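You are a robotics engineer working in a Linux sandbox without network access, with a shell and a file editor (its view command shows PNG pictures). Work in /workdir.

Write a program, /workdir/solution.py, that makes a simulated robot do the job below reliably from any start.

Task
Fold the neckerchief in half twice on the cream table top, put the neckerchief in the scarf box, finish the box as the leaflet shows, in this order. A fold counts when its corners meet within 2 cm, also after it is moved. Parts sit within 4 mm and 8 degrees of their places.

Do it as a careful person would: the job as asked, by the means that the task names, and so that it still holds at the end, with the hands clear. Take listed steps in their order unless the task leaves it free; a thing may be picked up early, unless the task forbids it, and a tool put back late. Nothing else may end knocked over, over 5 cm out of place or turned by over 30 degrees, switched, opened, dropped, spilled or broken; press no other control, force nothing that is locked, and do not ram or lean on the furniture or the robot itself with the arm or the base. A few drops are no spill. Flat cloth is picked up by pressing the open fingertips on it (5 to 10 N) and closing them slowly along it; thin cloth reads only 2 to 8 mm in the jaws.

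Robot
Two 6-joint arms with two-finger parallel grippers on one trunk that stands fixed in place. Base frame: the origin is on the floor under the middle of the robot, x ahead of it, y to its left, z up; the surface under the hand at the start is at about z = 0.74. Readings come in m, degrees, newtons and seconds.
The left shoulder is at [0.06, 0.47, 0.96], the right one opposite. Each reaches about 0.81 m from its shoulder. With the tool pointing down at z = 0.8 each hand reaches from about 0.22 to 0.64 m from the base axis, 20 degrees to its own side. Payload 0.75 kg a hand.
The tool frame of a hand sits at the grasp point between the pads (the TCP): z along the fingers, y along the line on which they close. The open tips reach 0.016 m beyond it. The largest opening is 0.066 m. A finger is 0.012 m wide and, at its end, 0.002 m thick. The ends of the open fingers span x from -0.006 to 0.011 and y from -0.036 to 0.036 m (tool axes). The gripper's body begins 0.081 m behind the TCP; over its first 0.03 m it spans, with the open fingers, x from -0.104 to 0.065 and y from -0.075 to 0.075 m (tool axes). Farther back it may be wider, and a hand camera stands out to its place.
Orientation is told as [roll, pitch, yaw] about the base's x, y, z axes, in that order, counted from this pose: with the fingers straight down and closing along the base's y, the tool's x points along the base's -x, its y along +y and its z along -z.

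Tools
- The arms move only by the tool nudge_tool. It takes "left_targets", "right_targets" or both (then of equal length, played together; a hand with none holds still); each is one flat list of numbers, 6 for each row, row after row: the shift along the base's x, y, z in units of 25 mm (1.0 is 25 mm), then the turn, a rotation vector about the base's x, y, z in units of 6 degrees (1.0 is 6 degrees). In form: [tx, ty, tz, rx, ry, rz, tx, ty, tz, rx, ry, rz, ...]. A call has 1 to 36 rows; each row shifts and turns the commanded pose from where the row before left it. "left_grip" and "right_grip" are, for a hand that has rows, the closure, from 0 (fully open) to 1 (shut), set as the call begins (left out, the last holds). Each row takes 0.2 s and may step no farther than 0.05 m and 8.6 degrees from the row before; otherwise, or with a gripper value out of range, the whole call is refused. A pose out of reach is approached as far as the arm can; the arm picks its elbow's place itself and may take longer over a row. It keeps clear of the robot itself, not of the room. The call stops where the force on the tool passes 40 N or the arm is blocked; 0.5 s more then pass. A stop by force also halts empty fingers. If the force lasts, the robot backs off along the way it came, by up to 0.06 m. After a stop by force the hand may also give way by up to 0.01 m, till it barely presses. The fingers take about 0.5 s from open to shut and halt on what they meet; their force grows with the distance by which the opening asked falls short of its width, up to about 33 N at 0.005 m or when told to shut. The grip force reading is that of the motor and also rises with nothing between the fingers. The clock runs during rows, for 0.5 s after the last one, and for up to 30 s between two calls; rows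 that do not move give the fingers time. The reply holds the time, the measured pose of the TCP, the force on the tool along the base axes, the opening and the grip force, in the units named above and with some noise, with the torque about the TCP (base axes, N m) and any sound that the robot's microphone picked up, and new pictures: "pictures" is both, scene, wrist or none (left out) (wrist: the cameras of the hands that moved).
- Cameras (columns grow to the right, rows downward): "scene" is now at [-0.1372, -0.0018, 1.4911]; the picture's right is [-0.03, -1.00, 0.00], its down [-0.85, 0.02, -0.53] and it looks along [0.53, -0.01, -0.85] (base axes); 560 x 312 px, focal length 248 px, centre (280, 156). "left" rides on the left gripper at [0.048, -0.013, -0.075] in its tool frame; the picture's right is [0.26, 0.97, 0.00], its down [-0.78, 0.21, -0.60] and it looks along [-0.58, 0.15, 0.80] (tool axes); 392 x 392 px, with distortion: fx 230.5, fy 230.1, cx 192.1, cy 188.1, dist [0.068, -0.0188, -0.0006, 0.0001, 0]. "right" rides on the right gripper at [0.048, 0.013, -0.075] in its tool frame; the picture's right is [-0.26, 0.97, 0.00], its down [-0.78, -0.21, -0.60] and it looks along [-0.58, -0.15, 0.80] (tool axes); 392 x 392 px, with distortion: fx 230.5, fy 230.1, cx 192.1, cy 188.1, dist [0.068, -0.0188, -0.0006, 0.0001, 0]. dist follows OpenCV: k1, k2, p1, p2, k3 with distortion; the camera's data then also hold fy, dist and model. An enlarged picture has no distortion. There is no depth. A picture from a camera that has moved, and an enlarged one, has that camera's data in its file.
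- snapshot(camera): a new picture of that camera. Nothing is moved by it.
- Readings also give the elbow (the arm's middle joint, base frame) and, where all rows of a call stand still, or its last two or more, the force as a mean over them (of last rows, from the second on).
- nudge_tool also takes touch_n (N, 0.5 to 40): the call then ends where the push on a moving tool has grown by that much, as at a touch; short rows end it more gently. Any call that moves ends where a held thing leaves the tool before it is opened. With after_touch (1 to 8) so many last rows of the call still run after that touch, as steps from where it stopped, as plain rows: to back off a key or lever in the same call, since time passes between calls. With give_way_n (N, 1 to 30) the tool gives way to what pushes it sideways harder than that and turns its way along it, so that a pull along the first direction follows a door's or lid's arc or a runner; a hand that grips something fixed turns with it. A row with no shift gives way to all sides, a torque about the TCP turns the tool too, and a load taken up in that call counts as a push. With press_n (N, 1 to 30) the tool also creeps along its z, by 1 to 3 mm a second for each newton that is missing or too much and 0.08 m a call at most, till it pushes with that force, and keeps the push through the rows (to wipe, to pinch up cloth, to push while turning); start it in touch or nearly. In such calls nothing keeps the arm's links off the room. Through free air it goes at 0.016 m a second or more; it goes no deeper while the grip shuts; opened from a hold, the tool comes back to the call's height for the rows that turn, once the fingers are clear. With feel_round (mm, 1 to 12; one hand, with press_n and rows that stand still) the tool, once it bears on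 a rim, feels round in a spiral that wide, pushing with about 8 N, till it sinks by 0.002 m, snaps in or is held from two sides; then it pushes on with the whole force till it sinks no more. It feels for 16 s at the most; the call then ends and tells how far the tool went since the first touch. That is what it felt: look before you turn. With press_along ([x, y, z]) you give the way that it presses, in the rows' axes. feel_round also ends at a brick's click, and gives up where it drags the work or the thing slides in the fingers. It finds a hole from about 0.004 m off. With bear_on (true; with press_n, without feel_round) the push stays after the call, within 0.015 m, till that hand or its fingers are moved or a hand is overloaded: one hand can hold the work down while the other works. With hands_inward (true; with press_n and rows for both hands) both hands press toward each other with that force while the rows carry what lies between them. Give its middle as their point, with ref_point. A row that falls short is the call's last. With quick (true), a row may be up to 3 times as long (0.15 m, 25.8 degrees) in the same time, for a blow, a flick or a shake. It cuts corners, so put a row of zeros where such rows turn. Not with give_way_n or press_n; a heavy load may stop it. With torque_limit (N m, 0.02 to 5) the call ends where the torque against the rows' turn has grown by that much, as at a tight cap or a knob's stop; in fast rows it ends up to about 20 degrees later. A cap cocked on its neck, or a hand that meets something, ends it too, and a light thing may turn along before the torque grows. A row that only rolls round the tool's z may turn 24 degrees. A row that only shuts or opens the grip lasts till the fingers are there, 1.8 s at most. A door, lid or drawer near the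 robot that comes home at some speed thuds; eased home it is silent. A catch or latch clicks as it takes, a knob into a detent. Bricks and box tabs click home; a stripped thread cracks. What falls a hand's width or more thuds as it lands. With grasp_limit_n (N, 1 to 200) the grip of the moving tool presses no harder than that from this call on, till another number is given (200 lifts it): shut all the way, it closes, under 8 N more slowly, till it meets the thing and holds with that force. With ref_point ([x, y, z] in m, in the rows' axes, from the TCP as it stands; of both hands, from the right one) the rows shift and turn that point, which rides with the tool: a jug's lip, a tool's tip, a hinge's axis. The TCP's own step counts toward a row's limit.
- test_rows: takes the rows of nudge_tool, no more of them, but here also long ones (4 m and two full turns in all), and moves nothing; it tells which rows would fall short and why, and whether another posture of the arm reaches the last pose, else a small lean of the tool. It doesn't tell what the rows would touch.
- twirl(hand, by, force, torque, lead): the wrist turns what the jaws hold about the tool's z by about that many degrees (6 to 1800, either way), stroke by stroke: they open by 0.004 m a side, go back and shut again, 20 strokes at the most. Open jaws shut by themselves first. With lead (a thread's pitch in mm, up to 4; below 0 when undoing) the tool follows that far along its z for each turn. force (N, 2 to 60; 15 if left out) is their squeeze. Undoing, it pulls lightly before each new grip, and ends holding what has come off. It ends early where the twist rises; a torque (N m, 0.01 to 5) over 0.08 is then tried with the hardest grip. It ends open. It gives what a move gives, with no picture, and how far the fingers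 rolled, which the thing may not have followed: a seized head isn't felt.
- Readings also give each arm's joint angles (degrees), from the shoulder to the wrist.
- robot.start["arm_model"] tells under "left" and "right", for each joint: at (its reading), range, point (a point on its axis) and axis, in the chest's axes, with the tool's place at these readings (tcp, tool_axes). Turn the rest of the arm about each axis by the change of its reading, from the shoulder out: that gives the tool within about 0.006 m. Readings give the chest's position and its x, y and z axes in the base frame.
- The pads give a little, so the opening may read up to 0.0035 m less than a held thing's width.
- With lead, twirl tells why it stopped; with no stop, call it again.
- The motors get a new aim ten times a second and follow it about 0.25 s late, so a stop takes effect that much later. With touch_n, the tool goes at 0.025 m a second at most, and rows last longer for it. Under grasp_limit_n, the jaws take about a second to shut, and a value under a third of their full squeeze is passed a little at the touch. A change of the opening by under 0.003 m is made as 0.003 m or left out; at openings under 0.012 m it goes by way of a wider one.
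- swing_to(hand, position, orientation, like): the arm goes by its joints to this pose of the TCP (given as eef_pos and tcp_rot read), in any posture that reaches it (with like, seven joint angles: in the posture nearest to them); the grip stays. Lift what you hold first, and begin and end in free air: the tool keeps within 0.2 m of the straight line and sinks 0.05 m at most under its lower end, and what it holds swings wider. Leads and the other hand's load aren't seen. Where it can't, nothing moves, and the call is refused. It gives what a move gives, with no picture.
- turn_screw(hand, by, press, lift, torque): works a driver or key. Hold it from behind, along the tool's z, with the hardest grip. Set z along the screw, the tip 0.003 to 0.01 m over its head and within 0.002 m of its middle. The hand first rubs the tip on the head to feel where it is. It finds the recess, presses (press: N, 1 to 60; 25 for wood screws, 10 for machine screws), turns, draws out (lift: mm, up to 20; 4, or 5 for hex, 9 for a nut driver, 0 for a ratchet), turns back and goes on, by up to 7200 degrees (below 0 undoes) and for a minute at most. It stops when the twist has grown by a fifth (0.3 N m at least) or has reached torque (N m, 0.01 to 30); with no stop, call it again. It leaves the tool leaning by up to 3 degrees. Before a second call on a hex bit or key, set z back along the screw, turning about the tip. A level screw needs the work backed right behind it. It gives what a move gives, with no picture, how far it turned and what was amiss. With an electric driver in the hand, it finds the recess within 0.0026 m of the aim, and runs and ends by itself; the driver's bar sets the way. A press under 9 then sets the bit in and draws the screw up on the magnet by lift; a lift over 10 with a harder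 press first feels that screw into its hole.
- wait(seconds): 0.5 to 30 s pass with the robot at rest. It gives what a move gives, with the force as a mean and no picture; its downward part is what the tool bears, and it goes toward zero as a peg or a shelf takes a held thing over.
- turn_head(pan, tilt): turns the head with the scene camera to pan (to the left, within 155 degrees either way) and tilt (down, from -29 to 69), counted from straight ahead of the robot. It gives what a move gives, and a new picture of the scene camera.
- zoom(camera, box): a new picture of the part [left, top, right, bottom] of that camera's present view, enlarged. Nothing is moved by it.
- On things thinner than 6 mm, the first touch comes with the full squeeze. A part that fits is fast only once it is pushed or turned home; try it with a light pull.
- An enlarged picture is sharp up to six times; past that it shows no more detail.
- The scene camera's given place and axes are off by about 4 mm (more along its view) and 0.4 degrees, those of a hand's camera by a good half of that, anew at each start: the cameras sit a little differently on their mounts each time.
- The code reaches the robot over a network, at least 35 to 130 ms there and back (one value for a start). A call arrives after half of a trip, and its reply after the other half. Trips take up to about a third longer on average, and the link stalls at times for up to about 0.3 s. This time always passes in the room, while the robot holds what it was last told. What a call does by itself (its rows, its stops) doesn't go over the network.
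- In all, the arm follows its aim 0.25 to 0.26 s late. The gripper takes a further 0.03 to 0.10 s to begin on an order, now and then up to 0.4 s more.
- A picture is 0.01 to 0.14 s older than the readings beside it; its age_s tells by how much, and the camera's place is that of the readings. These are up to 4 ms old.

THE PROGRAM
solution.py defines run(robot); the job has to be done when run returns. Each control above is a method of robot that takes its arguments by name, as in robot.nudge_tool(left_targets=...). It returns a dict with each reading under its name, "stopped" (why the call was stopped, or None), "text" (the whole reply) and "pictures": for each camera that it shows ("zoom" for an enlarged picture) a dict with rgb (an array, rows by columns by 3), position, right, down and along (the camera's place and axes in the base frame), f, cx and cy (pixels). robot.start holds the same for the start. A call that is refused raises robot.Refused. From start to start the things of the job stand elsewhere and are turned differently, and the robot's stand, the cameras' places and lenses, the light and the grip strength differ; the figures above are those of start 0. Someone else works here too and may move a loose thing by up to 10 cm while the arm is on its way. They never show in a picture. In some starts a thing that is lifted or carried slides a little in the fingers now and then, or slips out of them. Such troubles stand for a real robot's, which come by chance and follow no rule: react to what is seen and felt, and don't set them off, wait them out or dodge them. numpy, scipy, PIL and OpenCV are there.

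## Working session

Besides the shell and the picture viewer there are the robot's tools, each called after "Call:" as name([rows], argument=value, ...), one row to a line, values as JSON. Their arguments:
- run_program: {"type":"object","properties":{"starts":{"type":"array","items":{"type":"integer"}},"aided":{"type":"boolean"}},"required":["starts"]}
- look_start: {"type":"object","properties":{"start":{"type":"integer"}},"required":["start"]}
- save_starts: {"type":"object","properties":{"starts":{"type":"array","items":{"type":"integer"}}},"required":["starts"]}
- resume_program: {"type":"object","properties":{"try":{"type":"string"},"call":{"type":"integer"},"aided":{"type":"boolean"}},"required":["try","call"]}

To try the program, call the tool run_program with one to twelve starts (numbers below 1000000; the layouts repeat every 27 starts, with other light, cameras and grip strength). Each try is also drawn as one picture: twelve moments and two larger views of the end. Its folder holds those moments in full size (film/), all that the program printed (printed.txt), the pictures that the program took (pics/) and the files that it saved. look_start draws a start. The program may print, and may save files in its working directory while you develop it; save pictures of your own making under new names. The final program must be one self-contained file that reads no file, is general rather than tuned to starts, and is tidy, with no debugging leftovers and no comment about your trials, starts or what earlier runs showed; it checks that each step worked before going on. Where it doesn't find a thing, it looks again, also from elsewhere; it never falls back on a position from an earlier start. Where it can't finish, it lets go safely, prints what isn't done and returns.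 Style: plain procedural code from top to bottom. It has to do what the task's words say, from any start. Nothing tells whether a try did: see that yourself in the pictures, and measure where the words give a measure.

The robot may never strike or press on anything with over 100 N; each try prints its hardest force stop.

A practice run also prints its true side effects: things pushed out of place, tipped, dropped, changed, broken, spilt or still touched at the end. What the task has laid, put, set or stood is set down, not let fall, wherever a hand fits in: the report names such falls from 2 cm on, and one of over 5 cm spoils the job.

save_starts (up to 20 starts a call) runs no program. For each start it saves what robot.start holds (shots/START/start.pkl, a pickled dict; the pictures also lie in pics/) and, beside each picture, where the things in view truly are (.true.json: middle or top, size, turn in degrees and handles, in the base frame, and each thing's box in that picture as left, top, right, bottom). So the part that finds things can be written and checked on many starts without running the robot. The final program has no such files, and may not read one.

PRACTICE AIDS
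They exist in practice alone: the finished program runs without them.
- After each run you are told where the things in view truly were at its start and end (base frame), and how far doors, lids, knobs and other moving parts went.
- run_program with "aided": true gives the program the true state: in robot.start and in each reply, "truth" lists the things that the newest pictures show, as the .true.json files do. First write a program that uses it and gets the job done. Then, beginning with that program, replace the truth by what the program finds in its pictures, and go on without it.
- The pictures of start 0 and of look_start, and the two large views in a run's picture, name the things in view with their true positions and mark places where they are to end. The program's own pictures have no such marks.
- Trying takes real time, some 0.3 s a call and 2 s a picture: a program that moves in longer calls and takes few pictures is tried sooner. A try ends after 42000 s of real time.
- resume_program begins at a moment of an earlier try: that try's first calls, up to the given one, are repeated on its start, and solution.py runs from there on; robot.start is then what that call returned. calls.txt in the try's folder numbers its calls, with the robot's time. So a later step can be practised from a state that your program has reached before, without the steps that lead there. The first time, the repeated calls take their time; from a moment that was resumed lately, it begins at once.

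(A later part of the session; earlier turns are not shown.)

```bash
cd /workdir; cat dev/p1_core.py
```

```text
"""Folds the neckerchief twice, packs it and five small gifts into the scarf box, and puts the lid on.

All lengths are in metres in the base frame and all angles in degrees, joint angles (radians) apart.
"""
import cv2
import numpy as np
from scipy.ndimage import map_coordinates
from scipy.optimize import least_squares
from scipy.spatial import ConvexHull
from scipy.spatial.transform import Rotation

HANDS = ("left", "right")
SIDE = {"left": 1, "right": -1}
OTHER = {"left": "right", "right": "left"}
JOINTS = [0, 1, 3, 4, 5, 6]                 # the third of the seven readings is no joint
UP = np.array([0.0, 0.0, 1.0])
FINGERS_DOWN = np.diag([-1.0, 1.0, -1.0])
TIP = 0.016                                 # fingertips beyond the TCP
JAWS = 0.066                                # widest opening

W = {}                                      # the robot, its last reply and all that has been measured


class Trouble(Exception):
    """A step that cannot be finished."""


# ---------------------------------------------------------------- geometry

def unit(v):
    v = np.asarray(v, float)
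    return v / max(np.linalg.norm(v), 1e-12)


def dist(a, b):
    return float(np.linalg.norm(np.asarray(a, float) - np.asarray(b, float)))


def wrap(angle, period=360.0):
    return (angle + period / 2) % period - period / 2


def heading(angle):
    return np.array([np.cos(np.radians(angle)), np.sin(np.radians(angle))])


def bearing(v):
    return float(np.degrees(np.arctan2(v[1], v[0])))


def turn(rotvec):
    return cv2.Rodrigues(np.asarray(rotvec, float))[0]


def turn_of(matrix):
    return Rotation.from_matrix(matrix).as_rotvec()


def frame(position, rotation=None):
    T = np.eye(4)
    T[:3, 3] = position
    if rotation is not None:
        T[:3, :3] = rotation
    return T


def apply(T, points):
    return np.asarray(points, float) @ T[:3, :3].T + T[:3, 3]


def shifted(T, by):
    return frame(T[:3, 3] + by, T[:3, :3])


def above(xy, height):
    """The point that lies `height` over the table at xy."""
    return np.array([xy[0], xy[1], W["table"] + height])


def flat_frame(place, height=0.0):
    """The frame of a thing that lies level at place = (x, y, yaw)."""
    return frame(above(place, height), turn(UP * np.radians(place[2])))


def tool_pose(point, yaw, lean=0.0, toward=None, depth=TIP):
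    """The TCP pose that has the point `depth` along the fingers at `point`.

    The jaws close across the direction `yaw`; the fingers lean by `lean` toward the direction `toward`.
    """
    axis = np.append(heading((yaw if toward is None else toward) - 90), 0)
    R = turn(axis * np.radians(lean)) @ turn(UP * np.radians(yaw)) @ FINGERS_DOWN
    return frame(np.asarray(point, float) - depth * R[:, 2], R)


def between(A, B, t):
    R = turn(t * turn_of(B[:3, :3] @ A[:3, :3].T)) @ A[:3, :3]
    return frame(A[:3, 3] * (1 - t) + B[:3, 3] * t, R)


def gap(A, B):
    """The distance and the angle between two poses."""
    return dist(A[:3, 3], B[:3, 3]), float(np.degrees(np.linalg.norm(turn_of(B[:3, :3] @ A[:3, :3].T))))


# ---------------------------------------------------------------- the arms

def load_arms(start):
    chest = np.array(start["chest position"])
    for hand in HANDS:
        model = start["arm_model"][hand]
        W[hand] = {
            "at": np.radians(model["at"])[JOINTS],
            "range": np.radians(model["range"])[JOINTS],
            "axes": np.array([unit(model["axis"][j]) for j in JOINTS]),
            "points": np.array(model["point"])[JOINTS] + chest,
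            "tool": frame(model["tcp"] + chest, Rotation.from_matrix(np.array(model["tool_axes"]).T).as_matrix()),
            "offsets": np.zeros(6),         # true joint angles minus their readings
            "base": np.eye(4),              # true place of the whole arm, from its given one
            "mount": np.eye(4),             # true place of the hand's camera, from its given one
        }


def chain(hand, q):
    """The tool pose at the joint angles q, with each joint's axis and a point on it."""
    arm, T, axes, points = W[hand], np.eye(4), [], []
    for axis, point, angle in zip(arm["axes"], arm["points"], q - arm["at"]):
        axes.append(T[:3, :3] @ axis)
        points.append(apply(T, point))
        R = turn(axis * angle)
        T = T @ frame(point - R @ point, R)
    return T @ arm["tool"], np.array(axes), np.array(points)


def shoulder(hand):
    return W[hand]["points"][1]


def outward(hand, point):
    """The direction from the hand's shoulder to a point."""
    return bearing(np.asarray(point)[:2] - shoulder(hand)[:2])


def solve_arm(hand, goal, seed=None, margin=3.0):
    """True joint angles, elbow up, that give the pose; None if the arm cannot take it."""
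    goal = np.linalg.inv(W[hand]["base"]) @ goal
    if seed is None:
        waist = np.radians(outward(hand, goal[:3, 3] - 0.2 * goal[:3, 2])) * W[hand]["axes"][0][2]
        q = np.array([waist, 0.3, 1.4, 0.0, 1.2, 0.0])
        T, axes, _ = chain(hand, q)
        x = turn(np.cross(goal[:3, 2], T[:3, 2])) @ goal[:3, 0]
        q[5] = np.arctan2(np.cross(T[:3, 0], x) @ axes[5], T[:3, 0] @ x)
    else:
        q = np.array(seed)
    for _ in range(40):
        T, axes, points = chain(hand, q)
        error = np.r_[goal[:3, 3] - T[:3, 3], 0.2 * turn_of(goal[:3, :3] @ T[:3, :3].T)]
        if np.linalg.norm(error) < 2e-5:
            break
        J = np.vstack([np.cross(axes, T[:3, 3] - points).T, 0.2 * axes.T])
        step = np.linalg.solve(J.T @ J + 1e-5 * np.eye(6), J.T @ error)
        q += step * min(1.0, 0.3 / np.abs(step).max())
    else:
        return None
    if seed is None:
        q[5] = wrap(q[5], 2 * np.pi)
    low, high = W[hand]["range"].T
    room = np.radians(margin)
    if (q < low + room).any() or (q > high - room).any():
        return None
    if q[2] < np.radians(20) + room or q[2] > np.radians(155):
        return None                         # stretched or folded up
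    if margin >= 0 and (q[4] < np.radians(12) or abs(q[3]) > np.radians(100)):
        return None                         # close to a wrist flip
    return q


def reaches(hand, *poses, margin=3.0):
    """Whether the arm can pass through these poses, one after the other."""
    q = None
    for T in poses:
        q = solve_arm(hand, T, q, margin)
        if q is None:
            return False
    return True


def read_joints(hand, reply=None):
    return np.radians((reply or W["reply"])[hand + "_joint angles"])[JOINTS]


def read_pose(hand, reply=None):
    reply = reply or W["reply"]
    R = Rotation.from_euler("xyz", reply[hand + "_tcp_rot"], degrees=True).as_matrix()
    return frame(reply[hand + "_eef_pos"], R @ FINGERS_DOWN)


def correction(hand, q, errors):
    """What takes a pose as read at the joint readings q to the true one."""
    return errors["base"] @ chain(hand, q + errors["offsets"])[0] @ np.linalg.inv(chain(hand, q)[0])


def pose(hand):
    """The true pose of the TCP."""
    return correction(hand, read_joints(hand), W[hand]) @ read_pose(hand)


def tips(hand):
    return apply(pose(hand), [0, 0, TIP])


def yaw_of(hand):
    """The yaw that the hand has once its lean is taken out, within half a turn of the way from its shoulder."""
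    R = pose(hand)[:3, :3]
    R = turn(unit(np.cross(R[:, 2], -UP)) * np.arccos(np.clip(-R[2, 2], -1, 1))) @ R
    out = outward(hand, tips(hand))
    return out + wrap(bearing(-R[:, 0]) - out)


def opening(hand):
    return W["reply"][hand + "_grip_width"]


# ---------------------------------------------------------------- moving

def nudge(rows, grips=None, **options):
    """One call of nudge_tool. rows: for each hand (n, 6) steps in metres and radians; grips: openings."""
    scale = np.array([1 / 0.025] * 3 + [np.degrees(1) / 6] * 3)
    for hand, steps in rows.items():
        options[hand + "_targets"] = (np.asarray(steps, float) * scale).ravel().tolist()
    for hand, width in (grips or {}).items():
        options[hand + "_grip"] = float(np.clip(1 - width / JAWS, 0, 1))
    W["reply"] = W["robot"].nudge_tool(**options)
    return W["reply"]


def still(hands, count=1, grips=None, **options):
    return nudge({hand: np.zeros((count, 6)) for hand in hands}, grips, **options)


def play(postures, rest=0, grips=None, **options):
    """Takes the arms through true joint angles, one set a row, and then rests for some rows."""
    rows = {}
    for hand, path in postures.items():
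        poses = [chain(hand, q - W[hand]["offsets"])[0] for q in path]
        poses.insert(0, chain(hand, read_joints(hand))[0])
        poses[0][:3, 3] = read_pose(hand)[:3, 3]
        rows[hand] = [np.r_[B[:3, 3] - A[:3, 3], turn_of(B[:3, :3] @ A[:3, :3].T)] for A, B in zip(poses, poses[1:])]
        rows[hand] += [np.zeros(6)] * rest
    count = len(next(iter(rows.values())))
    calls = -(-count // 36)
    for k, part in enumerate(np.array_split(np.arange(count), calls)):
        chosen = {key: value for key, value in options.items() if key != "pictures" or k == calls - 1}
        reply = nudge({hand: [steps[i] for i in part] for hand, steps in rows.items()}, grips, **chosen)
        if reply["stopped"]:
            break
    return reply


def posture(hand):
    return read_joints(hand) + W[hand]["offsets"]


def glide(paths, step=0.03, **options):
    """Moves each hand along straight lines through its list of poses; the hands keep time."""
    now = {hand: pose(hand) for hand in paths}
    postures = {hand: [posture(hand)] for hand in paths}
    for goals in zip(*paths.values()):
        gaps = [gap(now[hand], goal) for hand, goal in zip(paths, goals)]
        count = int(np.ceil(max(max(d / step, a / (18.0 if options.get("quick") else 7.0), 0.01) for d, a in gaps)))
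        for hand, goal in zip(paths, goals):
            for i in range(1, count + 1):
                q = solve_arm(hand, between(now[hand], goal, i / count), postures[hand][-1], margin=-3.0)
                if q is None:
                    raise Trouble(f"the {hand} arm cannot follow its path")
                postures[hand].append(q)
            now[hand] = goal
    return play({hand: path[1:] for hand, path in postures.items()}, **options)


def swing(goals, step=0.04, **options):
    """Moves the hands by their joints to these poses, never lower on the way than at the lower end."""
    ends = {}
    for hand, goal in goals.items():
        ends[hand] = solve_arm(hand, goal, margin=0.0)
        if ends[hand] is None:
            raise Trouble(f"the {hand} arm cannot reach {np.round(goal[:3, 3], 2)}")
    t = np.linspace(0, 1, 25)[:, None]
    count = 1
    for hand, end in ends.items():
        poses = [chain(hand, q)[0] for q in posture(hand) * (1 - t) + end * t]
        pace = max(max(d / step, a / 7.5) for d, a in map(gap, poses, poses[1:]))
        count = max(count, int(np.ceil(pace * 24)))
    postures = {}
    for hand, end in ends.items():
        t = np.linspace(0, 1, count + 1)[1:, None]
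        floor = min(pose(hand)[2, 3], goals[hand][2, 3])
        postures[hand] = []
        for q in posture(hand) * (1 - t) + end * t:
            T = W[hand]["base"] @ chain(hand, q)[0]
            raised = solve_arm(hand, shifted(T, UP * (floor - T[2, 3])), q, -3.0) if T[2, 3] < floor else None
            postures[hand].append(q if raised is None else raised)
    return play(postures, **options)


def settle(goals, within=0.002, tries=3, **options):
    """Corrects what sag and friction have left between the hands and their goals."""
    for _ in range(tries):
        off = [hand for hand in goals if gap(pose(hand), goals[hand])[0] > within]
        if not off:
            break
        glide({hand: [goals[hand]] for hand in off}, step=0.01, rest=1, **options)


def rest_pose(hand):
    return tool_pose(shoulder(hand) + [0.24, 0.2 * SIDE[hand], 0.06], 0)


def park(*hands, **options):
    """Takes the hands up and out to the sides, where they hide nothing from the head camera."""
    hands = [hand for hand in hands if gap(pose(hand), rest_pose(hand))[0] > 0.03]
    low = {hand: [shifted(pose(hand), UP * (W["table"] + 0.13 - tips(hand)[2]))]
           for hand in hands if tips(hand)[2] < W["table"] + 0.11}
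    low = {hand: path for hand, path in low.items() if reaches(hand, pose(hand), *path, margin=-3.0)}
    if low:
        glide(low)
    if hands:
        swing({hand: rest_pose(hand) for hand in hands}, **options)


# ---------------------------------------------------------------- the cameras

def given_frame(picture):
    axes = np.stack([picture["right"], picture["down"], picture["along"]], 1)
    return frame(picture["position"], Rotation.from_matrix(axes).as_matrix())


def view_of(picture, camera):
    """A picture together with the true place of its camera."""
    view = {"rgb": picture["rgb"], "camera": camera, "given": given_frame(picture), "dist": picture.get("dist"),
            "f": np.array([picture["f"], picture.get("fy", picture["f"])]),
            "centre": np.array([picture["cx"], picture["cy"]])}
    if camera != "scene":
        view["q"] = read_joints(camera)
        view["tool"] = pose(camera)
        view["opening"] = opening(camera)
    view["T"] = camera_frame(view, W[camera])
    return view


def camera_frame(view, errors):
    T = view["given"] @ errors["mount"]
    return T if view["camera"] == "scene" else correction(view["camera"], view["q"], errors) @ T


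def distort(view, xy):
    if view["dist"] is None:
        return xy
    k1, k2, p1, p2, k3 = view["dist"]
    x, y = xy[..., 0], xy[..., 1]
    r = np.minimum(x * x + y * y, 2.5)
    gain = 1 + k1 * r + k2 * r ** 2 + k3 * r ** 3
    return np.stack([x * gain + 2 * p1 * x * y + p2 * (r + 2 * x * x),
                     y * gain + p1 * (r + 2 * y * y) + 2 * p2 * x * y], -1)


def project(view, points, T=None):
    """Pixel coordinates of points; the middle of the first pixel is (0.5, 0.5)."""
    T = view["T"] if T is None else T
    local = (np.asarray(points, float) - T[:3, 3]) @ T[:3, :3]
    return distort(view, local[..., :2] / np.maximum(local[..., 2:], 1e-3)) * view["f"] + view["centre"]


def rays(view, pixels):
    seen = (np.asarray(pixels, float) - view["centre"]) / view["f"]
    xy = seen.copy()
    for _ in range(6):
        xy += seen - distort(view, xy)
    return np.concatenate([xy, np.ones_like(xy[..., :1])], -1) @ view["T"][:3, :3].T


def on_level(view, pixels, height):
    """Where the rays through these pixels pass at `height` over the table."""
    way, eye = rays(view, pixels), view["T"][:3, 3]
    return eye + way * ((W["table"] + height - eye[2]) / np.minimum(way[..., 2:], -1e-3))


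def sample(image, pixels):
    return map_coordinates(image, [pixels[..., 1] - 0.5, pixels[..., 0] - 0.5], order=1, mode="nearest")


def in_picture(view, pixels, border=1):
    rows, columns = view["rgb"].shape[:2]
    return ((pixels > border) & (pixels < np.array([columns, rows]) - border)).all(-1)


def look():
    W["overview"] = view_of(W["robot"].snapshot(camera="scene")["pictures"]["scene"], "scene")
    return W["overview"]


def look_at(points, border=0.02):
    """An enlarged picture from the head camera that shows these points and a border round them."""
    wide = W["overview"]
    points = np.atleast_2d(points)
    pixels = project(wide, np.vstack([points + d for d in np.vstack([np.eye(3), -np.eye(3)]) * border]))
    size = np.array(wide["rgb"].shape[1::-1])
    half = size / 2 * np.clip((np.ptp(pixels, axis=0) / size).max(), 1 / 6, 0.9)
    middle = np.clip((pixels.min(0) + pixels.max(0)) / 2, half, size - half)
    box = np.round(np.r_[middle - half, middle + half]).astype(int).tolist()
    return view_of(W["robot"].zoom(camera="scene", box=box)["pictures"]["zoom"], "scene")


def hand_view(hand):
    """The picture that came with the last reply, or a new one."""
    pictures = W["reply"]["pictures"]
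    return view_of((pictures if hand in pictures else W["robot"].snapshot(camera=hand)["pictures"])[hand], hand)


def plan_of(view, low, high, height, cell):
    """The picture redrawn from above at `height` over the table: rows go with x, columns with y."""
    x, y = np.meshgrid(np.arange(low[0], high[0], cell), np.arange(low[1], high[1], cell), indexing="ij")
    pixels = project(view, np.stack([x, y, np.full_like(x, W["table"] + height)], -1))
    where = (pixels - 0.5).astype(np.float32)
    return cv2.remap(view["rgb"], where[..., 0], where[..., 1], cv2.INTER_LINEAR), in_picture(view, pixels)


def learn_tint(view):
    """Notes the colour of the cream table top in this camera: colours are told relative to it."""
    rgb, seen = plan_of(view, (0.25, -0.6), (0.7, 0.6), 0.0, 0.005)
    colours = rgb[seen].astype(float)
    light = colours[:, 1] > 0.7 * np.percentile(colours[:, 1], 90)
    W[view["camera"]]["tint"] = np.median(colours[light], 0)


def colour(view, rgb=None, blur=0.8):
    """Redness, blueness and lightness (logarithms; the table top has zero of each)."""
    rgb = cv2.GaussianBlur((view["rgb"] if rgb is None else rgb).astype(np.float32), (0, 0), blur)
    tint = W[view["camera"]]["tint"]
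    r, g, b = np.moveaxis(np.log(rgb / tint + 0.04), -1, 0) - np.log(1.04)
    return r - g, b - g, np.maximum(np.maximum(r, g), b)


def navy(view, rgb=None):
    red, blue, light = colour(view, rgb)
    return (blue - red > 0.4) & (red < 0.05) & (blue > 0.25) & (light < -0.1)
```

```bash
cd /workdir; cat dev/p3_see.py dev/p4_gifts.py
```

```text
# ---------------------------------------------------------------- finding the gifts

# In the leaflet's order: the body's size, its redness and blueness, the hues (directions in the plane of these
# two) that it shows in light and shade, and its pocket's place across the box.
GIFTS = {
    "scent bottle": ((0.0385, 0.0205, 0.024), (0.36, 0.19), (-5, 48), 0.0905),
    "cedar block": ((0.0265, 0.0265, 0.031), (0.44, -0.27), (-52, -15), 0.0428),
    "ring case": ((0.0295, 0.0295, 0.030), (-0.50, -0.14), (160, 245), -0.0010),
    "guest soap": ((0.036, 0.026, 0.028), (0.15, 0.50), (45, 95), -0.0490),
    "lip balm": ((0.023, 0.023, 0.029), (0.17, -1.10), (-92, -66), -0.0945),
}
ROUNDING = 0.002                            # radius of the gifts' edges
COMPASS = np.array([heading(angle) for angle in range(0, 360, 10)])


def gift_mask(view, name):
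    """The pixels that have the gift's colour."""
    if "colour" not in view:
        view["colour"] = colour(view, blur=0.6)
    red, blue, _ = view["colour"]
    _, own, (first, last), _ = GIFTS[name]
    share = np.hypot(red, blue) / np.linalg.norm(own)
    mask = ((np.degrees(np.arctan2(blue, red)) - first) % 360 < last - first) & (share > 0.4) & (share < 1.8)
    if name == "scent bottle":              # red cloth next to white looks pink
        mask &= cv2.dilate((red > 0.72).astype(np.uint8), np.ones((5, 5))) == 0
    return cv2.morphologyEx(mask.astype(np.uint8), cv2.MORPH_OPEN, cv2.getStructuringElement(cv2.MORPH_CROSS, (3, 3)))


def pixel_size(view, point):
    return dist(view["T"][:3, 3], point) / view["f"][0]


def gift_patches(view, name):
    """Patches of the gift's colour and of about its size, likeliest first: (score, xy, pixels)."""
    size, own = GIFTS[name][:2]
    mask = gift_mask(view, name)
    band = (0.014 if name == "guest soap" else 0.005) / pixel_size(view, on_level(view, view["centre"], 0.02))
    count, labels = cv2.connectedComponents(cv2.dilate(mask, np.ones((int(np.clip(band, 3, 45)),) * 2)))
    patches = []
    for label in range(1, count):
        rows, columns = np.nonzero((labels == label) & (mask > 0))
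        if len(rows) < 12:
            continue
        pixels = np.c_[columns, rows] + 0.5
        xy = on_level(view, pixels.mean(0), size[2] / 2)[:2]
        whole = project(view, apply(flat_frame([*xy, 20]), block(*size[:2], 0, size[2])))
        areas = [cv2.contourArea(cv2.convexHull(p.astype(np.float32))) for p in (pixels, whole)]
        off = dist([np.median(part[rows, columns]) for part in view["colour"][:2]], own)
        if 0.2 < areas[0] / areas[1] < 1.5 and len(rows) > 0.4 * areas[0] and off < 0.25:
            patches.append((abs(np.log(areas[0] / areas[1] / 0.85)) + 5 * off, xy, pixels))
    return sorted(patches, key=lambda patch: patch[0])


def spread_of(view, points, rounding=0.0):
    """How far the picture of these points reaches in each direction, in pixels."""
    return (project(view, points) @ COMPASS.T).max(0) + rounding / pixel_size(view, points.mean(0))


def gift_misses(view, size, T, pixels):
    """By how much a gift's outline in the picture passes that of its model at the frame T."""
    core = block(size[0] - 2 * ROUNDING, size[1] - 2 * ROUNDING, ROUNDING, size[2] - ROUNDING)
    seen = (pixels @ COMPASS.T).max(0) + 0.5
    return (seen - spread_of(view, apply(T, core), ROUNDING)) * pixel_size(view, T[:3, 3])


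def lenient(misses):
    """Misses in millimetres, weighted so that a hidden part of an outline counts for little."""
    mm = misses * 1000
    return np.where(mm > 0, np.sqrt(2 * (np.hypot(1, mm) - 1)), -0.7 * np.sqrt(np.log1p((mm / 0.7) ** 2)))


def fit_gift(view, size, xy, pixels, height=0.0):
    """The place (x, y, yaw of the long side) that explains a patch best, and how badly it does."""
    fits = [least_squares(lambda p: lenient(gift_misses(view, size, flat_frame(p, height), pixels)), [*xy, yaw],
                          x_scale=[1e-3, 1e-3, 3.0], max_nfev=20)
            for yaw in range(0, 90 if size[0] == size[1] else 180, 30)]
    best = min(fits, key=lambda fit: fit.cost)
    return best.x, float(np.sqrt(np.mean(best.fun ** 2)))


def table_middle():
    """The y of the middle of the free part of the table, between the box and the lid."""
    return W["middle"]


def survey():
    """With the hands out of the way: notes where the box, the lid, the cloth and the gifts are."""
    park(*HANDS)
    look()
    for name in ("lid", "box"):
        place = find_carton(name, W["overview"])
        if place is not None and dist(place[:2], W[name][:2]) > 0.012 and (name == "lid" or dist(W["lid"][:2], W["box"][:2]) > 0.25):
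            place = locate_carton(name)[0]
            W[name] = W[name] if place is None else place
    y = table_middle()
    found, cloth = {}, []
    for side in (1, -1):
        view = look_at([above((x, y + side * across), 0.0) for x in (0.22, 0.8) for across in (-0.03, 0.68)])
        for name in GIFTS:
            for score, xy, _ in gift_patches(view, name):
                if 0.17 < xy[0] < 0.85 and abs(xy[1] - y) < 0.72:
                    on_lid = dist(xy, W["lid"][:2]) < 0.2 and clearance([above(xy, 0.0)], carton_blocks("lid")) < 0.01
                    found.setdefault(name, []).append((score + 2 * on_lid + 8 * max(xy[0] - 0.78, 0), tuple(xy)))
        rgb, seen = plan_of(view, (0.2, y - 0.7), (0.8, y + 0.7), 0.01, 0.005)
        cloth.append(seen & cloth_red(view, rgb))
    W["gifts"] = {name: np.array(min(places)[1]) for name, places in found.items() if min(places)[0] < 2.9}
    cover = cv2.resize((cloth[0] | cloth[1]).astype(np.float32), None, fx=0.25, fy=0.25, interpolation=cv2.INTER_AREA)
    W["cloth"] = np.argwhere(cover > 0.2) * 0.02 + [0.208, y - 0.692]


def cloth_red(view, rgb=None):
    red, blue, _ = colour(view, rgb, 0.6)
    return (red > 0.58) & (blue > -0.08)


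def gift_in(view, name, near, within, height=0.0):
    """The place of the gift as this picture shows it within some distance of `near`, or None."""
    fits = [fit_gift(view, GIFTS[name][0], xy, pixels, height) for _, xy, pixels in gift_patches(view, name)[:3]
            if dist(xy, near[:2]) < within + height]
    place, miss = min(fits, key=lambda fit: fit[1], default=(None, 9))
    note("gift_in", name, view["camera"], place, "%.2f" % miss)
    return place if miss < 1.3 else None


# ---------------------------------------------------------------- room for the hands

PLATE = [-0.325, 0.0, 0.0, 0.5, 1.0, 0.11]  # blocks: x, y, yaw, half length, half width, height


def carton_blocks(name):
    length, width, _ = SHAPES[name][0]
    if name == "box":
        return np.array([[*W["box"], length, width, BOX_HIGH]])
    return np.array([[*W["lid"], length, width, LID_HIGH], [*W["lid"], 0.04, 0.07, 0.052]])


def blocks_but(*skipped):
    """All that stands in the way, but for the named things."""
    blocks = [[PLATE]] + [carton_blocks(name) for name in SHAPES if name not in skipped]
    blocks += [[[*xy, 0, 0.017, 0.017, 0.035]] for name, xy in W["gifts"].items() if name not in skipped]
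    blocks += [[[*xy, 0, 0.01, 0.01, W["cloth high"]]] for xy in W["cloth"] if "cloth" not in skipped]
    return np.vstack(blocks)


def clearance(points, blocks):
    """The least distance from the points to the blocks; below zero inside one."""
    d = np.asarray(points)[:, None] - np.c_[blocks[:, :2], W["table"] + blocks[:, 5]]
    c, s = heading(blocks[:, 2])
    out = np.stack([abs(d[..., 0] * c + d[..., 1] * s) - blocks[:, 3],
                    abs(d[..., 1] * c - d[..., 0] * s) - blocks[:, 4], d[..., 2]], -1)
    return float((np.linalg.norm(np.maximum(out, 0), axis=-1) + np.minimum(out.max(-1), 0)).min())


def gripper_points(T, width):
    fingers = [[x, side * (width / 2 + 0.002 + 0.3 * back), TIP - back] for back in (0, 0.012, 0.025, 0.045, 0.07)
               for side in (-1, 1) for x in (-0.006 - 0.1 * back, 0.008 + 0.1 * back)]
    body = [[x, y, -0.081] for x, y in ((0.02, -0.075), (0.02, 0.075), (-0.02, -0.075), (-0.02, 0.075),
                                        (0.06, -0.02), (0.06, 0.02), (0.03, 0.0))]
    return apply(T, fingers + body + [[-0.104, -0.03, -0.105], [-0.104, 0.03, -0.105]])


def touch_down(hand, force=3.0, **options):
    return still([hand], 4, press_n=force, press_along=[0, 0, -1], **options)


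def lift(hands, by, **options):
    return glide({hand: [shifted(pose(hand), UP * by)] for hand in hands}, step=0.015, **options)


def back_off(hand, by):
    """Draws the fingers back along their own line."""
    glide({hand: [shifted(pose(hand), -by * pose(hand)[:3, 2])]}, step=0.015)


def over_all(hand, goal, **options):
    """Takes the empty hand to a pose by a way that passes over everything on the table."""
    for T in (pose(hand), goal):
        short = W["table"] + 0.11 - apply(T, [0, 0, TIP])[2]
        high = shifted(T, UP * short)
        if short > 0.01 and reaches(hand, high):
            swing({hand: high}, step=0.035)
    swing({hand: goal}, step=0.03, **options)


# ---------------------------------------------------------------- the gifts

GIFT_SQUEEZE = 15
POCKET_ROW, POCKET_TOP, POCKET_FLOOR = 0.123, 0.016, 0.004


def grip_pose(place, grip, height=0.0):
    """The tool's pose on a gift that stands at place; grip: the yaw from the gift's own, and the lean."""
    return tool_pose(above(place, 0.017 + height), place[2] + grip[0], grip[1], depth=TIP - 0.003)


def grip_width(name, grip):
    return GIFTS[name][0][0 if round(grip[0] / 90) % 2 else 1]


def pose_cost(hand, T, width, blocks, room):
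    """How awkward a pose over the table is; None if the hand cannot take it and come to it along its fingers."""
    q = solve_arm(hand, T)
    if q is None or not reaches(hand, shifted(T, -0.06 * T[:3, 2])) or not reaches(hand, shifted(T, UP * 0.04)):
        return None
    return 0.4 * abs(q[5]) + 300 * max(room - clearance(gripper_points(T, width), blocks), 0)


def plan_grip(hand, name, place, turns, leans, height=0.0):
    """The best grip among these turns and leans, with its cost; the grip is None if there is none."""
    blocks, best = blocks_but(name, *["box", "cloth"] * (height > 0)), (None, np.inf)
    for yaw in turns:
        for lean in leans:
            grip = yaw, lean if abs(wrap(place[2] + yaw - outward(hand, place))) < 90 else -lean
            cost = pose_cost(hand, grip_pose(place, grip, height), grip_width(name, grip) + 0.02, blocks, 0.006)
            if cost is not None:
                cost += abs(grip[1]) / 20 + abs(wrap(yaw, 90)) / 10
                best = min(best, (grip, cost), key=lambda choice: choice[1])
                break
    return best


def any_grip(hand, name, place, height=0.0):
    return plan_grip(hand, name, place, range(0, 360, 15), range(0, 61, 6), height)


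def holds(hand, width):
    return width - 0.005 < opening(hand) < width + 0.003


def take_gift(hand, name, place, grip, height=0.0):
    """Looks at the gift from close by and grips it. Gives the gift's frame in the tool's, or None."""
    width = grip_width(name, grip)
    T = grip_pose(place, grip, height)
    over_all(hand, shifted(T, -0.06 * T[:3, 2]), grips={hand: JAWS}, rest=2, pictures="wrist")
    seen = gift_in(hand_view(hand), name, place, 0.012, height)
    period = 90 if GIFTS[name][0][0] == GIFTS[name][0][1] else 180
    if seen is None or abs(wrap(seen[2] - place[2], period)) > 20:
        return None
    place = np.r_[seen[:2], place[2] + wrap(seen[2] - place[2], period)]
    T = grip_pose(place, grip, height)
    near = shifted(T, -0.03 * T[:3, 2])
    glide({hand: [near]}, step=0.015, rest=1, grips={hand: width + 0.02 + 0.0004 * abs(wrap(grip[0], 90))})
    settle({hand: near})
    glide({hand: [T]}, step=0.01, rest=1)
    settle({hand: T}, 0.0015)
    note("at grip", (pose(hand) - T)[:3, 3] * 1000)
    still([hand], 5, {hand: 0}, grasp_limit_n=GIFT_SQUEEZE)
    note("gripped", opening(hand), W["reply"][hand + "_gripper_force"], (pose(hand) - T)[:3, 3] * 1000)
    askew = abs(wrap(grip[0], 90)) > 20 and width < opening(hand) < np.hypot(*GIFTS[name][0][:2])
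    if not holds(hand, width) and not askew:
        still([hand], 3, {hand: min(opening(hand) + 0.02, JAWS)})
        back_off(hand, 0.06)
        return None
    if holds(hand, width):                  # the jaws have turned it square to themselves, and centred it
        place[2] += wrap(grip[0], 90)
    held = np.linalg.inv(pose(hand)) @ flat_frame(place, height)
    held[1, 3] = 0.0
    return held


def low_path(hand, name, held, now, goal):
    """Poses that carry a gift upright from the frame `now` to just over its goal (x, y, yaw), no higher than need be."""
    size, blocks = GIFTS[name][0], blocks_but(name)
    start = np.r_[now[:2, 3], bearing(now[:, 0])]
    roll = [wrap(bearing(np.cross((flat_frame(place) @ np.linalg.inv(held))[:3, 1], UP)) - outward(hand, place))
            for place in (start, goal)]
    spin = roll[1] - roll[0] + outward(hand, goal) - outward(hand, start)
    count = int(max(dist(start[:2], goal[:2]) / 0.02, abs(spin) / 7)) + 2
    places = np.linspace(start, [goal[0], goal[1], start[2] + spin], count)
    heights = []
    for place in places:
        points = np.vstack([apply(flat_frame(place), block(*size[:2], 0, 0.01)),
                            gripper_points(flat_frame(place) @ np.linalg.inv(held), size[0])])
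        height = 0.014
        while height < 0.12 and clearance(points + UP * height, blocks) < 0.014:
            height += 0.005
        heights.append(height)
    heights = [max(height - 0.012 * max(abs(i - k) - 1, 0) for k, height in enumerate(heights)) for i in range(count)]
    return [flat_frame(place, height) @ np.linalg.inv(held) for place, height in zip(places, heights)]


def carry_gift(hand, name, held, goal):
    """Carries the gift to just over its goal; False if it has left the fingers."""
    path = low_path(hand, name, held, pose(hand) @ held, goal)
    for poses in (path[:1], path[1:]):
        glide({hand: poses}, step=0.021, rest=1)
        settle({hand: poses[-1]}, 0.005, 1)
        if opening(hand) < GIFTS[name][0][1] - 0.006:
            return False
    return True


def set_down(hand, held, place, height=0.0):
    """Lowers what the hand holds till it stands, and lets go."""
    goal = flat_frame(place, height) @ np.linalg.inv(held)
    glide({hand: [shifted(goal, UP * 0.006)]}, step=0.008, rest=1)
    settle({hand: shifted(goal, UP * 0.006)}, 0.003, 2)
    for _ in range(3):
        high = pose(hand)[2, 3] - goal[2, 3]
        if high > 0.001:
            glide({hand: [shifted(pose(hand), -UP * (high + 0.001))]}, step=0.005, rest=1)
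    note("set down", ((pose(hand) @ held) - flat_frame(place, height))[:3, 3] * 1000)
    still([hand], 3, {hand: min(opening(hand) + 0.016, JAWS)})
    back_off(hand, 0.06)


def free_spot(hand, name, place, grip, price):
    """The place on bare table, clear of all else, to which the hand can carry the gift at the lowest price(xy)."""
    blocks, y = blocks_but(name), table_middle()
    spots = [(price(xy), xy) for xy in np.mgrid[0.26:0.63:0.02, y - 0.6:y + 0.61:0.02].reshape(2, -1).T
             if 0.24 < dist(xy, shoulder(hand)[:2]) < 0.68]
    spots = [(cost + 60 * max(0.06 - room, 0), xy) for cost, xy in spots if cost < np.inf
             for room in [clearance([above(xy, 0.0)], blocks)] if room > 0.035]
    square = np.r_[place[:2], place[2] + wrap(grip[0], 90)]
    held = np.linalg.inv(grip_pose(place, grip)) @ flat_frame(square)
    choices = []
    for cost, xy in sorted(spots, key=lambda spot: spot[0])[:40]:
        for yaw in range(0, 360, 45):
            awkward = pose_cost(hand, flat_frame([*xy, yaw]) @ np.linalg.inv(held), GIFTS[name][0][0] + 0.016, blocks, 0.015)
            if awkward is not None:
                choices.append((cost + awkward, (*xy, yaw)))
    for _, goal in sorted(choices)[:60]:
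        if reaches(hand, *low_path(hand, name, held, flat_frame(square), goal), margin=1.0):
            return np.array(goal)
    return None


def move_gift(hand, name, place, price, height=0.0):
    """Moves a gift to a free spot of the table."""
    grip = any_grip(hand, name, place, height)[0]
    goal = None if grip is None else free_spot(hand, name, place, grip, price)
    note("move", hand, name, place, grip, goal)
    if goal is None:
        raise Trouble(f"the {name} cannot be reached")
    held = take_gift(hand, name, place, grip, height)
    if held is not None and carry_gift(hand, name, held, goal):
        set_down(hand, held, goal)


def locate_gift(name):
    """The place of a gift that the last survey has found, and the height of what it stands on."""
    xy = W["gifts"].get(name)
    if xy is not None:
        view = look_at([above(xy, 0.015)], 0.04)
        place = gift_in(view, name, xy, 0.02)
        if place is not None:
            return place, 0.0
    return None, 0.0


def in_cloth_zone(xy, margin=0.0):
    """Whether the cloth passes here as it is spread, folded and drawn into the box."""
    x, y = xy[0] - margin, xy[1]
    return (x < 0.69 and abs(y - cloth_middle()) < 0.29 + margin) or (x < W["box"][0] + 0.25 and W["box"][1] - 0.05 - margin < y < cloth_middle())


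def clear_the_table():
    """Moves the gifts that stand where the cloth is to be spread to one side."""
    for attempt in range(14):
        survey()
        inside = [name for name, xy in W["gifts"].items() if in_cloth_zone(xy)]
        if not inside:
            return
        name = sorted(inside, key=lambda name: W["gifts"][name][0])[attempt // 7 % len(inside)]
        place, height = locate_gift(name)
        if place is None:
            continue
        hand = min(HANDS, key=lambda hand: any_grip(hand, name, place, height)[1] + 1.5 * (hand == "left"))
        move_gift(hand, name, place, lambda xy: np.inf if in_cloth_zone(xy, 0.03) else
                  3 * dist(xy, place[:2]) + 20 * max(dist(xy, shoulder(hand)[:2]) - 0.53, 0), height)
    raise Trouble("the table could not be cleared for the cloth")


def pocket_place(name):
    return np.r_[apply(flat_frame(W["box"]), [POCKET_ROW, GIFTS[name][3], 0])[:2], W["box"][2] + 90]


def push_home(hand, held, goal, rim, home):
    """Sets what the hand holds over its seat, whose rim and floor are at these heights, and pushes it in."""
    def height():
        return (pose(hand) @ held)[2, 3] - W["table"]

    def off(tag):  # DEV
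        T = np.linalg.inv(flat_frame(goal)) @ pose(hand) @ held  # DEV
        note(tag, T[:3, 3] * 1000, np.degrees(turn_of(T[:3, :3])), W["reply"][hand + "_ft_force"], opening(hand))  # DEV
    for room, within in ((0.011, 0.0015), (0.004, 0.0008)):
        over = flat_frame(goal, rim + room) @ np.linalg.inv(held)
        glide({hand: [over]}, step=0.008, rest=1)
        settle({hand: over}, within, 3)
    off("over")
    still([hand], 8, press_n=8)
    off("pressed")
    if abs(height() - rim) < 0.003:
        still([hand], 5, press_n=8, feel_round=4)
        off("felt")
    for force in (11, 14, 17):
        before = height()
        if home + 0.0015 < before < rim - 0.003:
            still([hand], 8, press_n=force)
            off("more")
        if before - height() < 0.0007 and before < home + 0.004:
            break
    return height() < home + 0.006


def seat_gift(name, place, grip):
    """Takes the gift with upright fingers and pushes it into its pocket; puts it back if it won't go in."""
    hand = "right"
    held = take_gift(hand, name, place, grip)
    goal = np.r_[pocket_place(name)[:2], W["box"][2] + (90 if name == "scent bottle" else 0) - grip[0]]
    if held is None or not carry_gift(hand, name, held, goal):
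        return
    if push_home(hand, held, goal, POCKET_TOP, POCKET_FLOOR):
        still([hand], 3, {hand: opening(hand) + 0.008})
        back_off(hand, 0.06)
    elif carry_gift(hand, name, held, place):
        set_down(hand, held, place)


def is_seated(name):
    """Whether the head camera shows the gift down in its pocket."""
    length, width, high = GIFTS[name][0]
    pocket, sunk = pocket_place(name), POCKET_TOP - 0.002
    view = look_at([above(pocket, 0.025)], 0.04)
    for _, xy, pixels in gift_patches(view, name)[:2]:
        place, miss = fit_gift(view, (length, width, high + POCKET_FLOOR - sunk), xy, pixels, sunk)
        note("seated?", name, place - pocket, miss)
        if dist(place[:2], pocket[:2]) < 0.004 and miss < 1.3:
            return True
    return False


def pack_gift(name):
    size = GIFTS[name][0]
    for attempt in range(12):
        survey()
        box = locate_carton("box")[0]
        if box is None:
            continue
        W["box"] = box
        if is_seated(name):
            return
        place, height = locate_gift(name)
        if place is None:
            continue
        turns = (0, 90, 180, 270) if size[0] == size[1] else (0, 180) if name == "scent bottle" else (90, 270)
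        grip, cost = plan_grip("right", name, place, turns, [0])
        note("pack", name, place, grip, cost)
        if cost < 2.0 and height == 0:
            seat_gift(name, place, grip)
        elif any_grip("right", name, place, height)[1] < 3.0:
            move_gift("right", name, place, lambda xy: 5 * dist(xy, (0.42, W["box"][1] + 0.22)), height)
        else:
            move_gift("left", name, place, lambda xy: 15 * dist(xy, (0.33, -0.02)), height)
    raise Trouble(f"the {name} is not in its pocket")
```

```bash
cd /workdir; cat dev/p7_cloth.py
```

```text
# ---------------------------------------------------------------- holding the cloth

CLOTH_SQUEEZE = 7
PINCH_SPAN = 0.045
CORNER_HOLD = np.array([0.031, 0.015])      # along the edge on which the jaws close, and in from it


def holds_cloth(*hands):
    return all(opening(hand) > 0.0012 for hand in hands)


def pinch_choice(hand, xy, way, wish=None):
    """(cost, yaw, lean) of the easiest pinch at xy that closes along `way`; the cost is infinite if there is none."""
    best = (np.inf, 0.0, 0.0)
    out, blocks = outward(hand, xy), np.vstack([[PLATE], carton_blocks("box"), carton_blocks("lid")])
    for yaw in (out + wrap(bearing(way) + side - out) for side in (90, -90)):
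        ahead = 1 if abs(yaw - out) < 90 else -1
        for lean in np.array([0, 6, 12, -8, 18, 24, -16, 30, 36]) * ahead:
            T = tool_pose(above(xy, 0.0), yaw, lean)
            if clearance(gripper_points(T, PINCH_SPAN), blocks) > 0.008 and reaches(hand, T, shifted(T, UP * 0.08)):
                best = min(best, (abs(lean) / 15 + abs(yaw - (out if wish is None else wish)) / 90, yaw, lean))
                break
    return best


def hover(spots, aside=0.0):
    """Brings the open hands over their spots (xy, yaw, lean), each from its own side, and has their cameras look."""
    goals = {hand: tool_pose(above(xy, 0.075), yaw, lean) for hand, (xy, yaw, lean) in spots.items()}
    if aside:
        swing({hand: shifted(T, [0, aside * SIDE[hand], 0.03]) for hand, T in goals.items()})
    swing(goals, grips={hand: JAWS for hand in spots}, rest=2, pictures="wrist")


def close_look(hand, plan, xy):
    """Where the hand's picture shows the bit of cloth that the plan has at xy; None if it is no longer there."""
    view = hand_view(hand)
    close = cloth_plan(view, xy - 0.12, xy + 0.12)
    points = xy + patch((-0.09, 0.09), (-0.09, 0.09))
    points = points[np.linalg.norm(points - xy, axis=1) < 0.09]
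    shift = np.zeros(2)
    for blur in (0.005, 0.002):
        due = plan_at(plan, points, blur)[0]

        def misses(shift):
            ink, seen = plan_at(close, points + shift, blur)
            return (ink - seen * due) / max(np.linalg.norm(seen * due), 1e-3)
        shift = least_squares(lambda shift: np.r_[misses(shift), 10 * shift], shift, x_scale=1e-3, max_nfev=12).x
    note("close look", hand, shift * 1000, "%.2f" % (misses(shift) ** 2).sum())
    dump("close_" + hand, (view, plan["view"], xy))
    return xy + shift if (misses(shift) ** 2).sum() < 0.6 and np.linalg.norm(shift) < 0.012 else None


def come_down(goals, span):
    """Lowers the hands to their goals in steps that never go back up, so that the joints' friction keeps its way."""
    for attempt in range(3):
        glide({hand: [shifted(T, UP * 0.04)] for hand, T in goals.items()}, step=0.02, grips=span if isinstance(span, dict) else dict.fromkeys(goals, span))
        for room in (0.029, 0.021, 0.015, 0.01, 0.006, 0.003):
            glide({hand: [shifted(T, UP * min(room, pose(hand)[2, 3] - T[2, 3] - 0.0015))] for hand, T in goals.items()}, step=0.015)
        note("down", [(pose(hand) - T)[:3, 3] * 1000 for hand, T in goals.items()])
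        if all(abs((pose(hand) - T)[:2, 3] @ T[:2, 1]) < 0.002 for hand, T in goals.items()):
            break


def press_on(spots, high=0.0, span=PINCH_SPAN, force=7):
    """Presses the open fingertips evenly on the cloth at each spot (xy, yaw, lean)."""
    come_down({hand: tool_pose(above(xy, 0.002 + high), yaw, lean) for hand, (xy, yaw, lean) in spots.items()}, span)
    still(spots, 8, press_n=force, press_along=[0, 0, -1])
    level = {hand: np.r_[0, 0, 0, np.cross(UP, pose(hand)[:3, 1]) * pose(hand)[2, 1]] for hand in spots}
    nudge({hand: [row] + [np.zeros(6)] * 3 for hand, row in level.items()}, press_n=force, press_along=[0, 0, -1])
    note("pressed", [(tips(hand) - above(spots[hand][0], 0)) * 1000 for hand in spots])
    peek("pressed", spots)


def gather(hands, force=7):
    """Shuts the pressing fingers slowly."""
    still(hands, 10, {hand: 0 for hand in hands}, press_n=force, press_along=[0, 0, -1], grasp_limit_n=CLOTH_SQUEEZE)
    stuck = [hand for hand in hands if opening(hand) > 0.0055]
    if stuck:
        note("stuck", [opening(hand) for hand in hands])
        still(stuck, 5, dict.fromkeys(stuck, 0), press_n=force, grasp_limit_n=CLOTH_SQUEEZE + 2)
    note("pinched", [(hand, opening(hand)) for hand in hands])
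    peek("pinched", hands)


def pinch(spots, high=0.0, span=PINCH_SPAN, force=7):
    """Pinches the cloth at each spot (xy, yaw, lean) and lifts a little; tells whether the hands have it."""
    press_on(spots, high, span, force)
    gather(list(spots), force)
    lift(spots, 0.04)
    note("lifted", [opening(hand) for hand in spots])
    return holds_cloth(*spots) and all(opening(hand) < 0.007 for hand in spots)


def leaning_poses(hand, points):
    """Tool poses for (x, y, height, yaw) of the fingertips, leaning outward as far as the reach asks for."""
    leans = [0]
    for *xy, height, yaw in points:
        out = outward(hand, xy)             # the motors' aim lies above and beyond the sagging hand
        poses = ((lean, tool_pose(above(xy, height), yaw, lean, out)) for lean in range(max(leans[-1] - 8, 0), 110, 4))
        leans.append(next((lean for lean, T in poses if reaches(hand, T, shifted(T, np.r_[0.012 * heading(out), 0.025]), margin=5)), None))
        if leans[-1] is None:
            raise Trouble(f"the {hand} arm cannot carry the cloth to {np.round([*xy, height], 2)}")
    leans, steps = np.array(leans[1:]), np.arange(len(points))
    leans = (leans - 6 * abs(steps[:, None] - steps)).max(1)
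    leans = np.convolve(np.pad(leans, 1, "edge"), [0.25, 0.5, 0.25], "valid")
    return [tool_pose(above(xy, height), yaw, lean, outward(hand, xy)) for (*xy, height, yaw), lean in zip(points, leans)]


def haul(paths, brisk=False, **options):
    """Takes the fingertips through (x, y, height, yaw); tells whether the cloth is still in them."""
    points = {hand: [np.r_[tips(hand) - UP * W["table"], yaw_of(hand)]] for hand in paths}
    for goals in zip(*paths.values()):
        count = int(max(max(dist(points[hand][-1][:3], goal[:3]) / 0.03, abs(points[hand][-1][3] - goal[3]) / 6)
                        for hand, goal in zip(paths, goals))) + 1
        for hand, goal in zip(paths, goals):
            points[hand] += list(np.linspace(points[hand][-1], goal, count + 1)[1:])
    for hand, way in points.items():        # the wrist does not roll all the way round
        for point in way[1:]:
            point[3] = np.clip(point[3], outward(hand, point) - 160, outward(hand, point) + 160)
    poses = {hand: leaning_poses(hand, way[1:]) for hand, way in points.items()}
    if brisk:
        glide({hand: way[::-3][::-1] for hand, way in poses.items()}, 0.125, quick=True, **options)
    else:
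        glide(poses, 0.046, **options)
    note("haul", [((tips(hand) - above(way[-1], way[-1][2])) * 1000).round() for hand, way in points.items()], [opening(hand) for hand in paths])
    return holds_cloth(*paths) and all(dist(tips(hand), above(way[-1], way[-1][2])) < 0.05 for hand, way in points.items())


def haul_both(path, half, yaws, **options):
    """Takes both hands, `half` to either side of the cloth's middle line, through (x, height)."""
    return haul({hand: [(x, cloth_middle() + SIDE[hand] * half, height, yaws[hand]) for x, height in path] for hand in HANDS},
                **options)


def let_go(*hands):
    """Opens the hands and draws them back from the cloth."""
    still(hands, 3, dict.fromkeys(hands, 0.035))
    glide({hand: [shifted(pose(hand), -0.07 * pose(hand)[:3, 2])] for hand in hands}, step=0.015)


def put_down():
    """Lays what the hands still hold of the cloth on the middle of the table, and parks them."""
    holding = [hand for hand in HANDS if holds_cloth(hand) and opening(hand) < 0.015 and tips(hand)[2] > W["table"] + 0.05]
    for hand in HANDS:
        if hand not in holding and tips(hand)[2] < W["table"] + 0.06:
            still([hand], 3, {hand: max(opening(hand), 0.035)})
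    park(*(hand for hand in HANDS if hand not in holding))
    if holding:
        half = min(dist(tips("left"), tips("right")) / 2, 0.15) if len(holding) == 2 else 0.05
        try:
            haul({hand: [(x, cloth_middle() + SIDE[hand] * half, height, np.clip(yaw_of(hand), -135, 135))
                         for x, height in ((0.36, np.clip(tips(hand)[2] - W["table"], 0.15, 0.3)), (0.46, 0.04))] for hand in holding})
        finally:
            let_go(*holding)
            park(*holding)


# ---------------------------------------------------------------- spreading the cloth

def corner_grip(hand, plan, sheet):
    """The pinch (xy, yaw, lean) at a flat corner, along whichever edge suits the hand better, and the sheet along that edge."""
    choices = []
    for way in (sheet, flipped(sheet)):
        cost, yaw, lean = pinch_choice(hand, on_sheet(way, CORNER_HOLD), way[1])
        choices.append((cost + 4 * (print_misses(plan, way, patch((0.006, 0.065), (0.006, 0.03)), 0.002) ** 2).sum(), yaw, lean, way))
    cost, yaw, lean, way = min(choices, key=lambda choice: choice[0])
    return (on_sheet(way, CORNER_HOLD), yaw, lean) if cost < np.inf else None, way


def edge_grips(hand, plan, way):
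    """Pinches (xy, yaw, lean) that the hand can make on the cloth's edge, farthest in this way first."""
    spots = [(xy, *pinch_choice(hand, xy, along)) for xy, along in edge_spots(plan, way)]
    return [(xy, yaw, lean) for xy, cost, yaw, lean in spots if cost < 2.8]


def take_tip(hand, way):
    """Pinches the corner that trails the hanging cloth in this way. Gives where it lay, or None."""
    for attempt in range(3):
        park(hand)
        plan = see_cloth()
        outline = plan["low"] + cloth_outline(plan)[0] * plan["cell"]
        last = (outline @ way).max()
        corners = [sheet for sheet, _ in find_corners(plan, 0.42) if sheet[0] @ way > last - 0.04]
        spot, sheet = corner_grip(hand, plan, corners[0]) if corners and attempt == 0 else (None, None)
        if spot is not None:
            hover({hand: spot})
            xy = close_look(hand, plan, spot[0])
            spot = spot if xy is None else (xy, *spot[1:])
        else:
            spots = [spot for spot in edge_grips(hand, plan, way) if spot[0] @ way > last - 0.08]
            if not spots:
                return None
            spot = spots[attempt // 2 % len(spots)]
            hover({hand: spot})
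        dump("tip", (plan["view"], corners, spot))
        note("tip", hand, len(corners), spot)
        if pinch({hand: spot}):
            return spot[0]
    return None


def hang_by_two_corners(attempt):
    """From any heap: gets a corner into each hand, two that are neighbours. Gives the hands' yaws, or None.

    Hung from a point of its edge, the cloth ends in a corner; hung from that point and that corner, in the next one.
    """
    y = cloth_middle()
    spots = edge_grips("left", see_cloth(), heading(125))
    if not spots:
        return None
    hover({"left": spots[attempt % len(spots)]})
    if not pinch({"left": spots[attempt % len(spots)]}, 0.005):
        return None
    end = np.array([0.54, y + 0.21] if attempt % 2 else [0.62, y + 0.25])
    if not haul({"left": [(*tips("left")[:2], 0.3, yaw_of("left")), (0.27, -0.06, 0.55, -66)]}, rest=4):
        return None
    if not haul({"left": [(0.3, -0.035, 0.53, -60), (*end, 0.08, -25)]}, rest=1):
        return None
    way = unit([0.27, -0.06] - end)
    tip = take_tip("right", way)
    if tip is None:
        return None
    mark("PC")
    half = 0.47 * (dist(end, tip) + 0.02)
    yaws = {"left": -45, "right": yaw_of("right") + 90 - bearing(-way)}
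    if not haul_both([(0.42, 0.2), (0.25 + ahead(), 0.42)], half, yaws, rest=4) or not haul_both([(0.29 + ahead(), 0.35), (0.58, 0.08)], half, yaws):
        return None
    haul({"left": [(*tips("left")[:2], 0.04, yaws["left"])]})
    let_go("left")
    tip = take_tip("left", heading(180))
    if tip is None or not holds_cloth("right"):
        return None
    return {"left": yaw_of("left") + 90 - bearing(tips("left") - tips("right")), "right": yaws["right"]}


def pull_taut(most):
    """Takes the hands apart up to this distance, but gives way as soon as the cloth holds them back. Gives half the distance."""
    def apart(step):
        nudge({hand: [[0, SIDE[hand] * step / 2, 0, 0, 0, 0], np.zeros(6)] for hand in HANDS})
        return tips("left")[1] - tips("right")[1]
    widths = [apart(0.012)]
    while widths[-1] < most - 0.008 and len(widths) < 9:
        widths.append(apart(0.012))
        if widths[-1] - widths[-2] < 0.006:
            widths.append(apart(-0.026))
            break
    note("taut", np.array(widths) * 1000)
    return widths[-1] / 2


SPREAD_LAY = [(0.26, 0.372), (0.5, 0.33), (0.71, 0.26), (0.87, 0.17), (0.96, 0.08)]     # share of the way and height


def lay_flat(half, yaws, toward):
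    """Lets the cloth hang from two points of one edge and lays it out briskly, toward the robot or away from it.

    The cloth has to trail on the side on which it leaves the fingers, or the held hem ends rolled over.
    """
    near = 0.265 + ahead()
    far = min(shoulder("left")[0] + np.sqrt(0.7 ** 2 - (shoulder("left")[1] + abs(cloth_middle()) - half) ** 2), near + 0.39)
    start, end = (far, near) if toward else (near - 0.02, far)
    if haul_both([(start, 0.42), (start, 0.398)], half, yaws, rest=6):
        oc("hang1")
        mark("hang1")
        path = [(start + share * (end - start), height) for share, height in SPREAD_LAY] + [(end, 0.018 if toward else 0.035)]
        if haul_both(path, half, yaws, brisk=True, rest=2):
            let_go(*HANDS)
```

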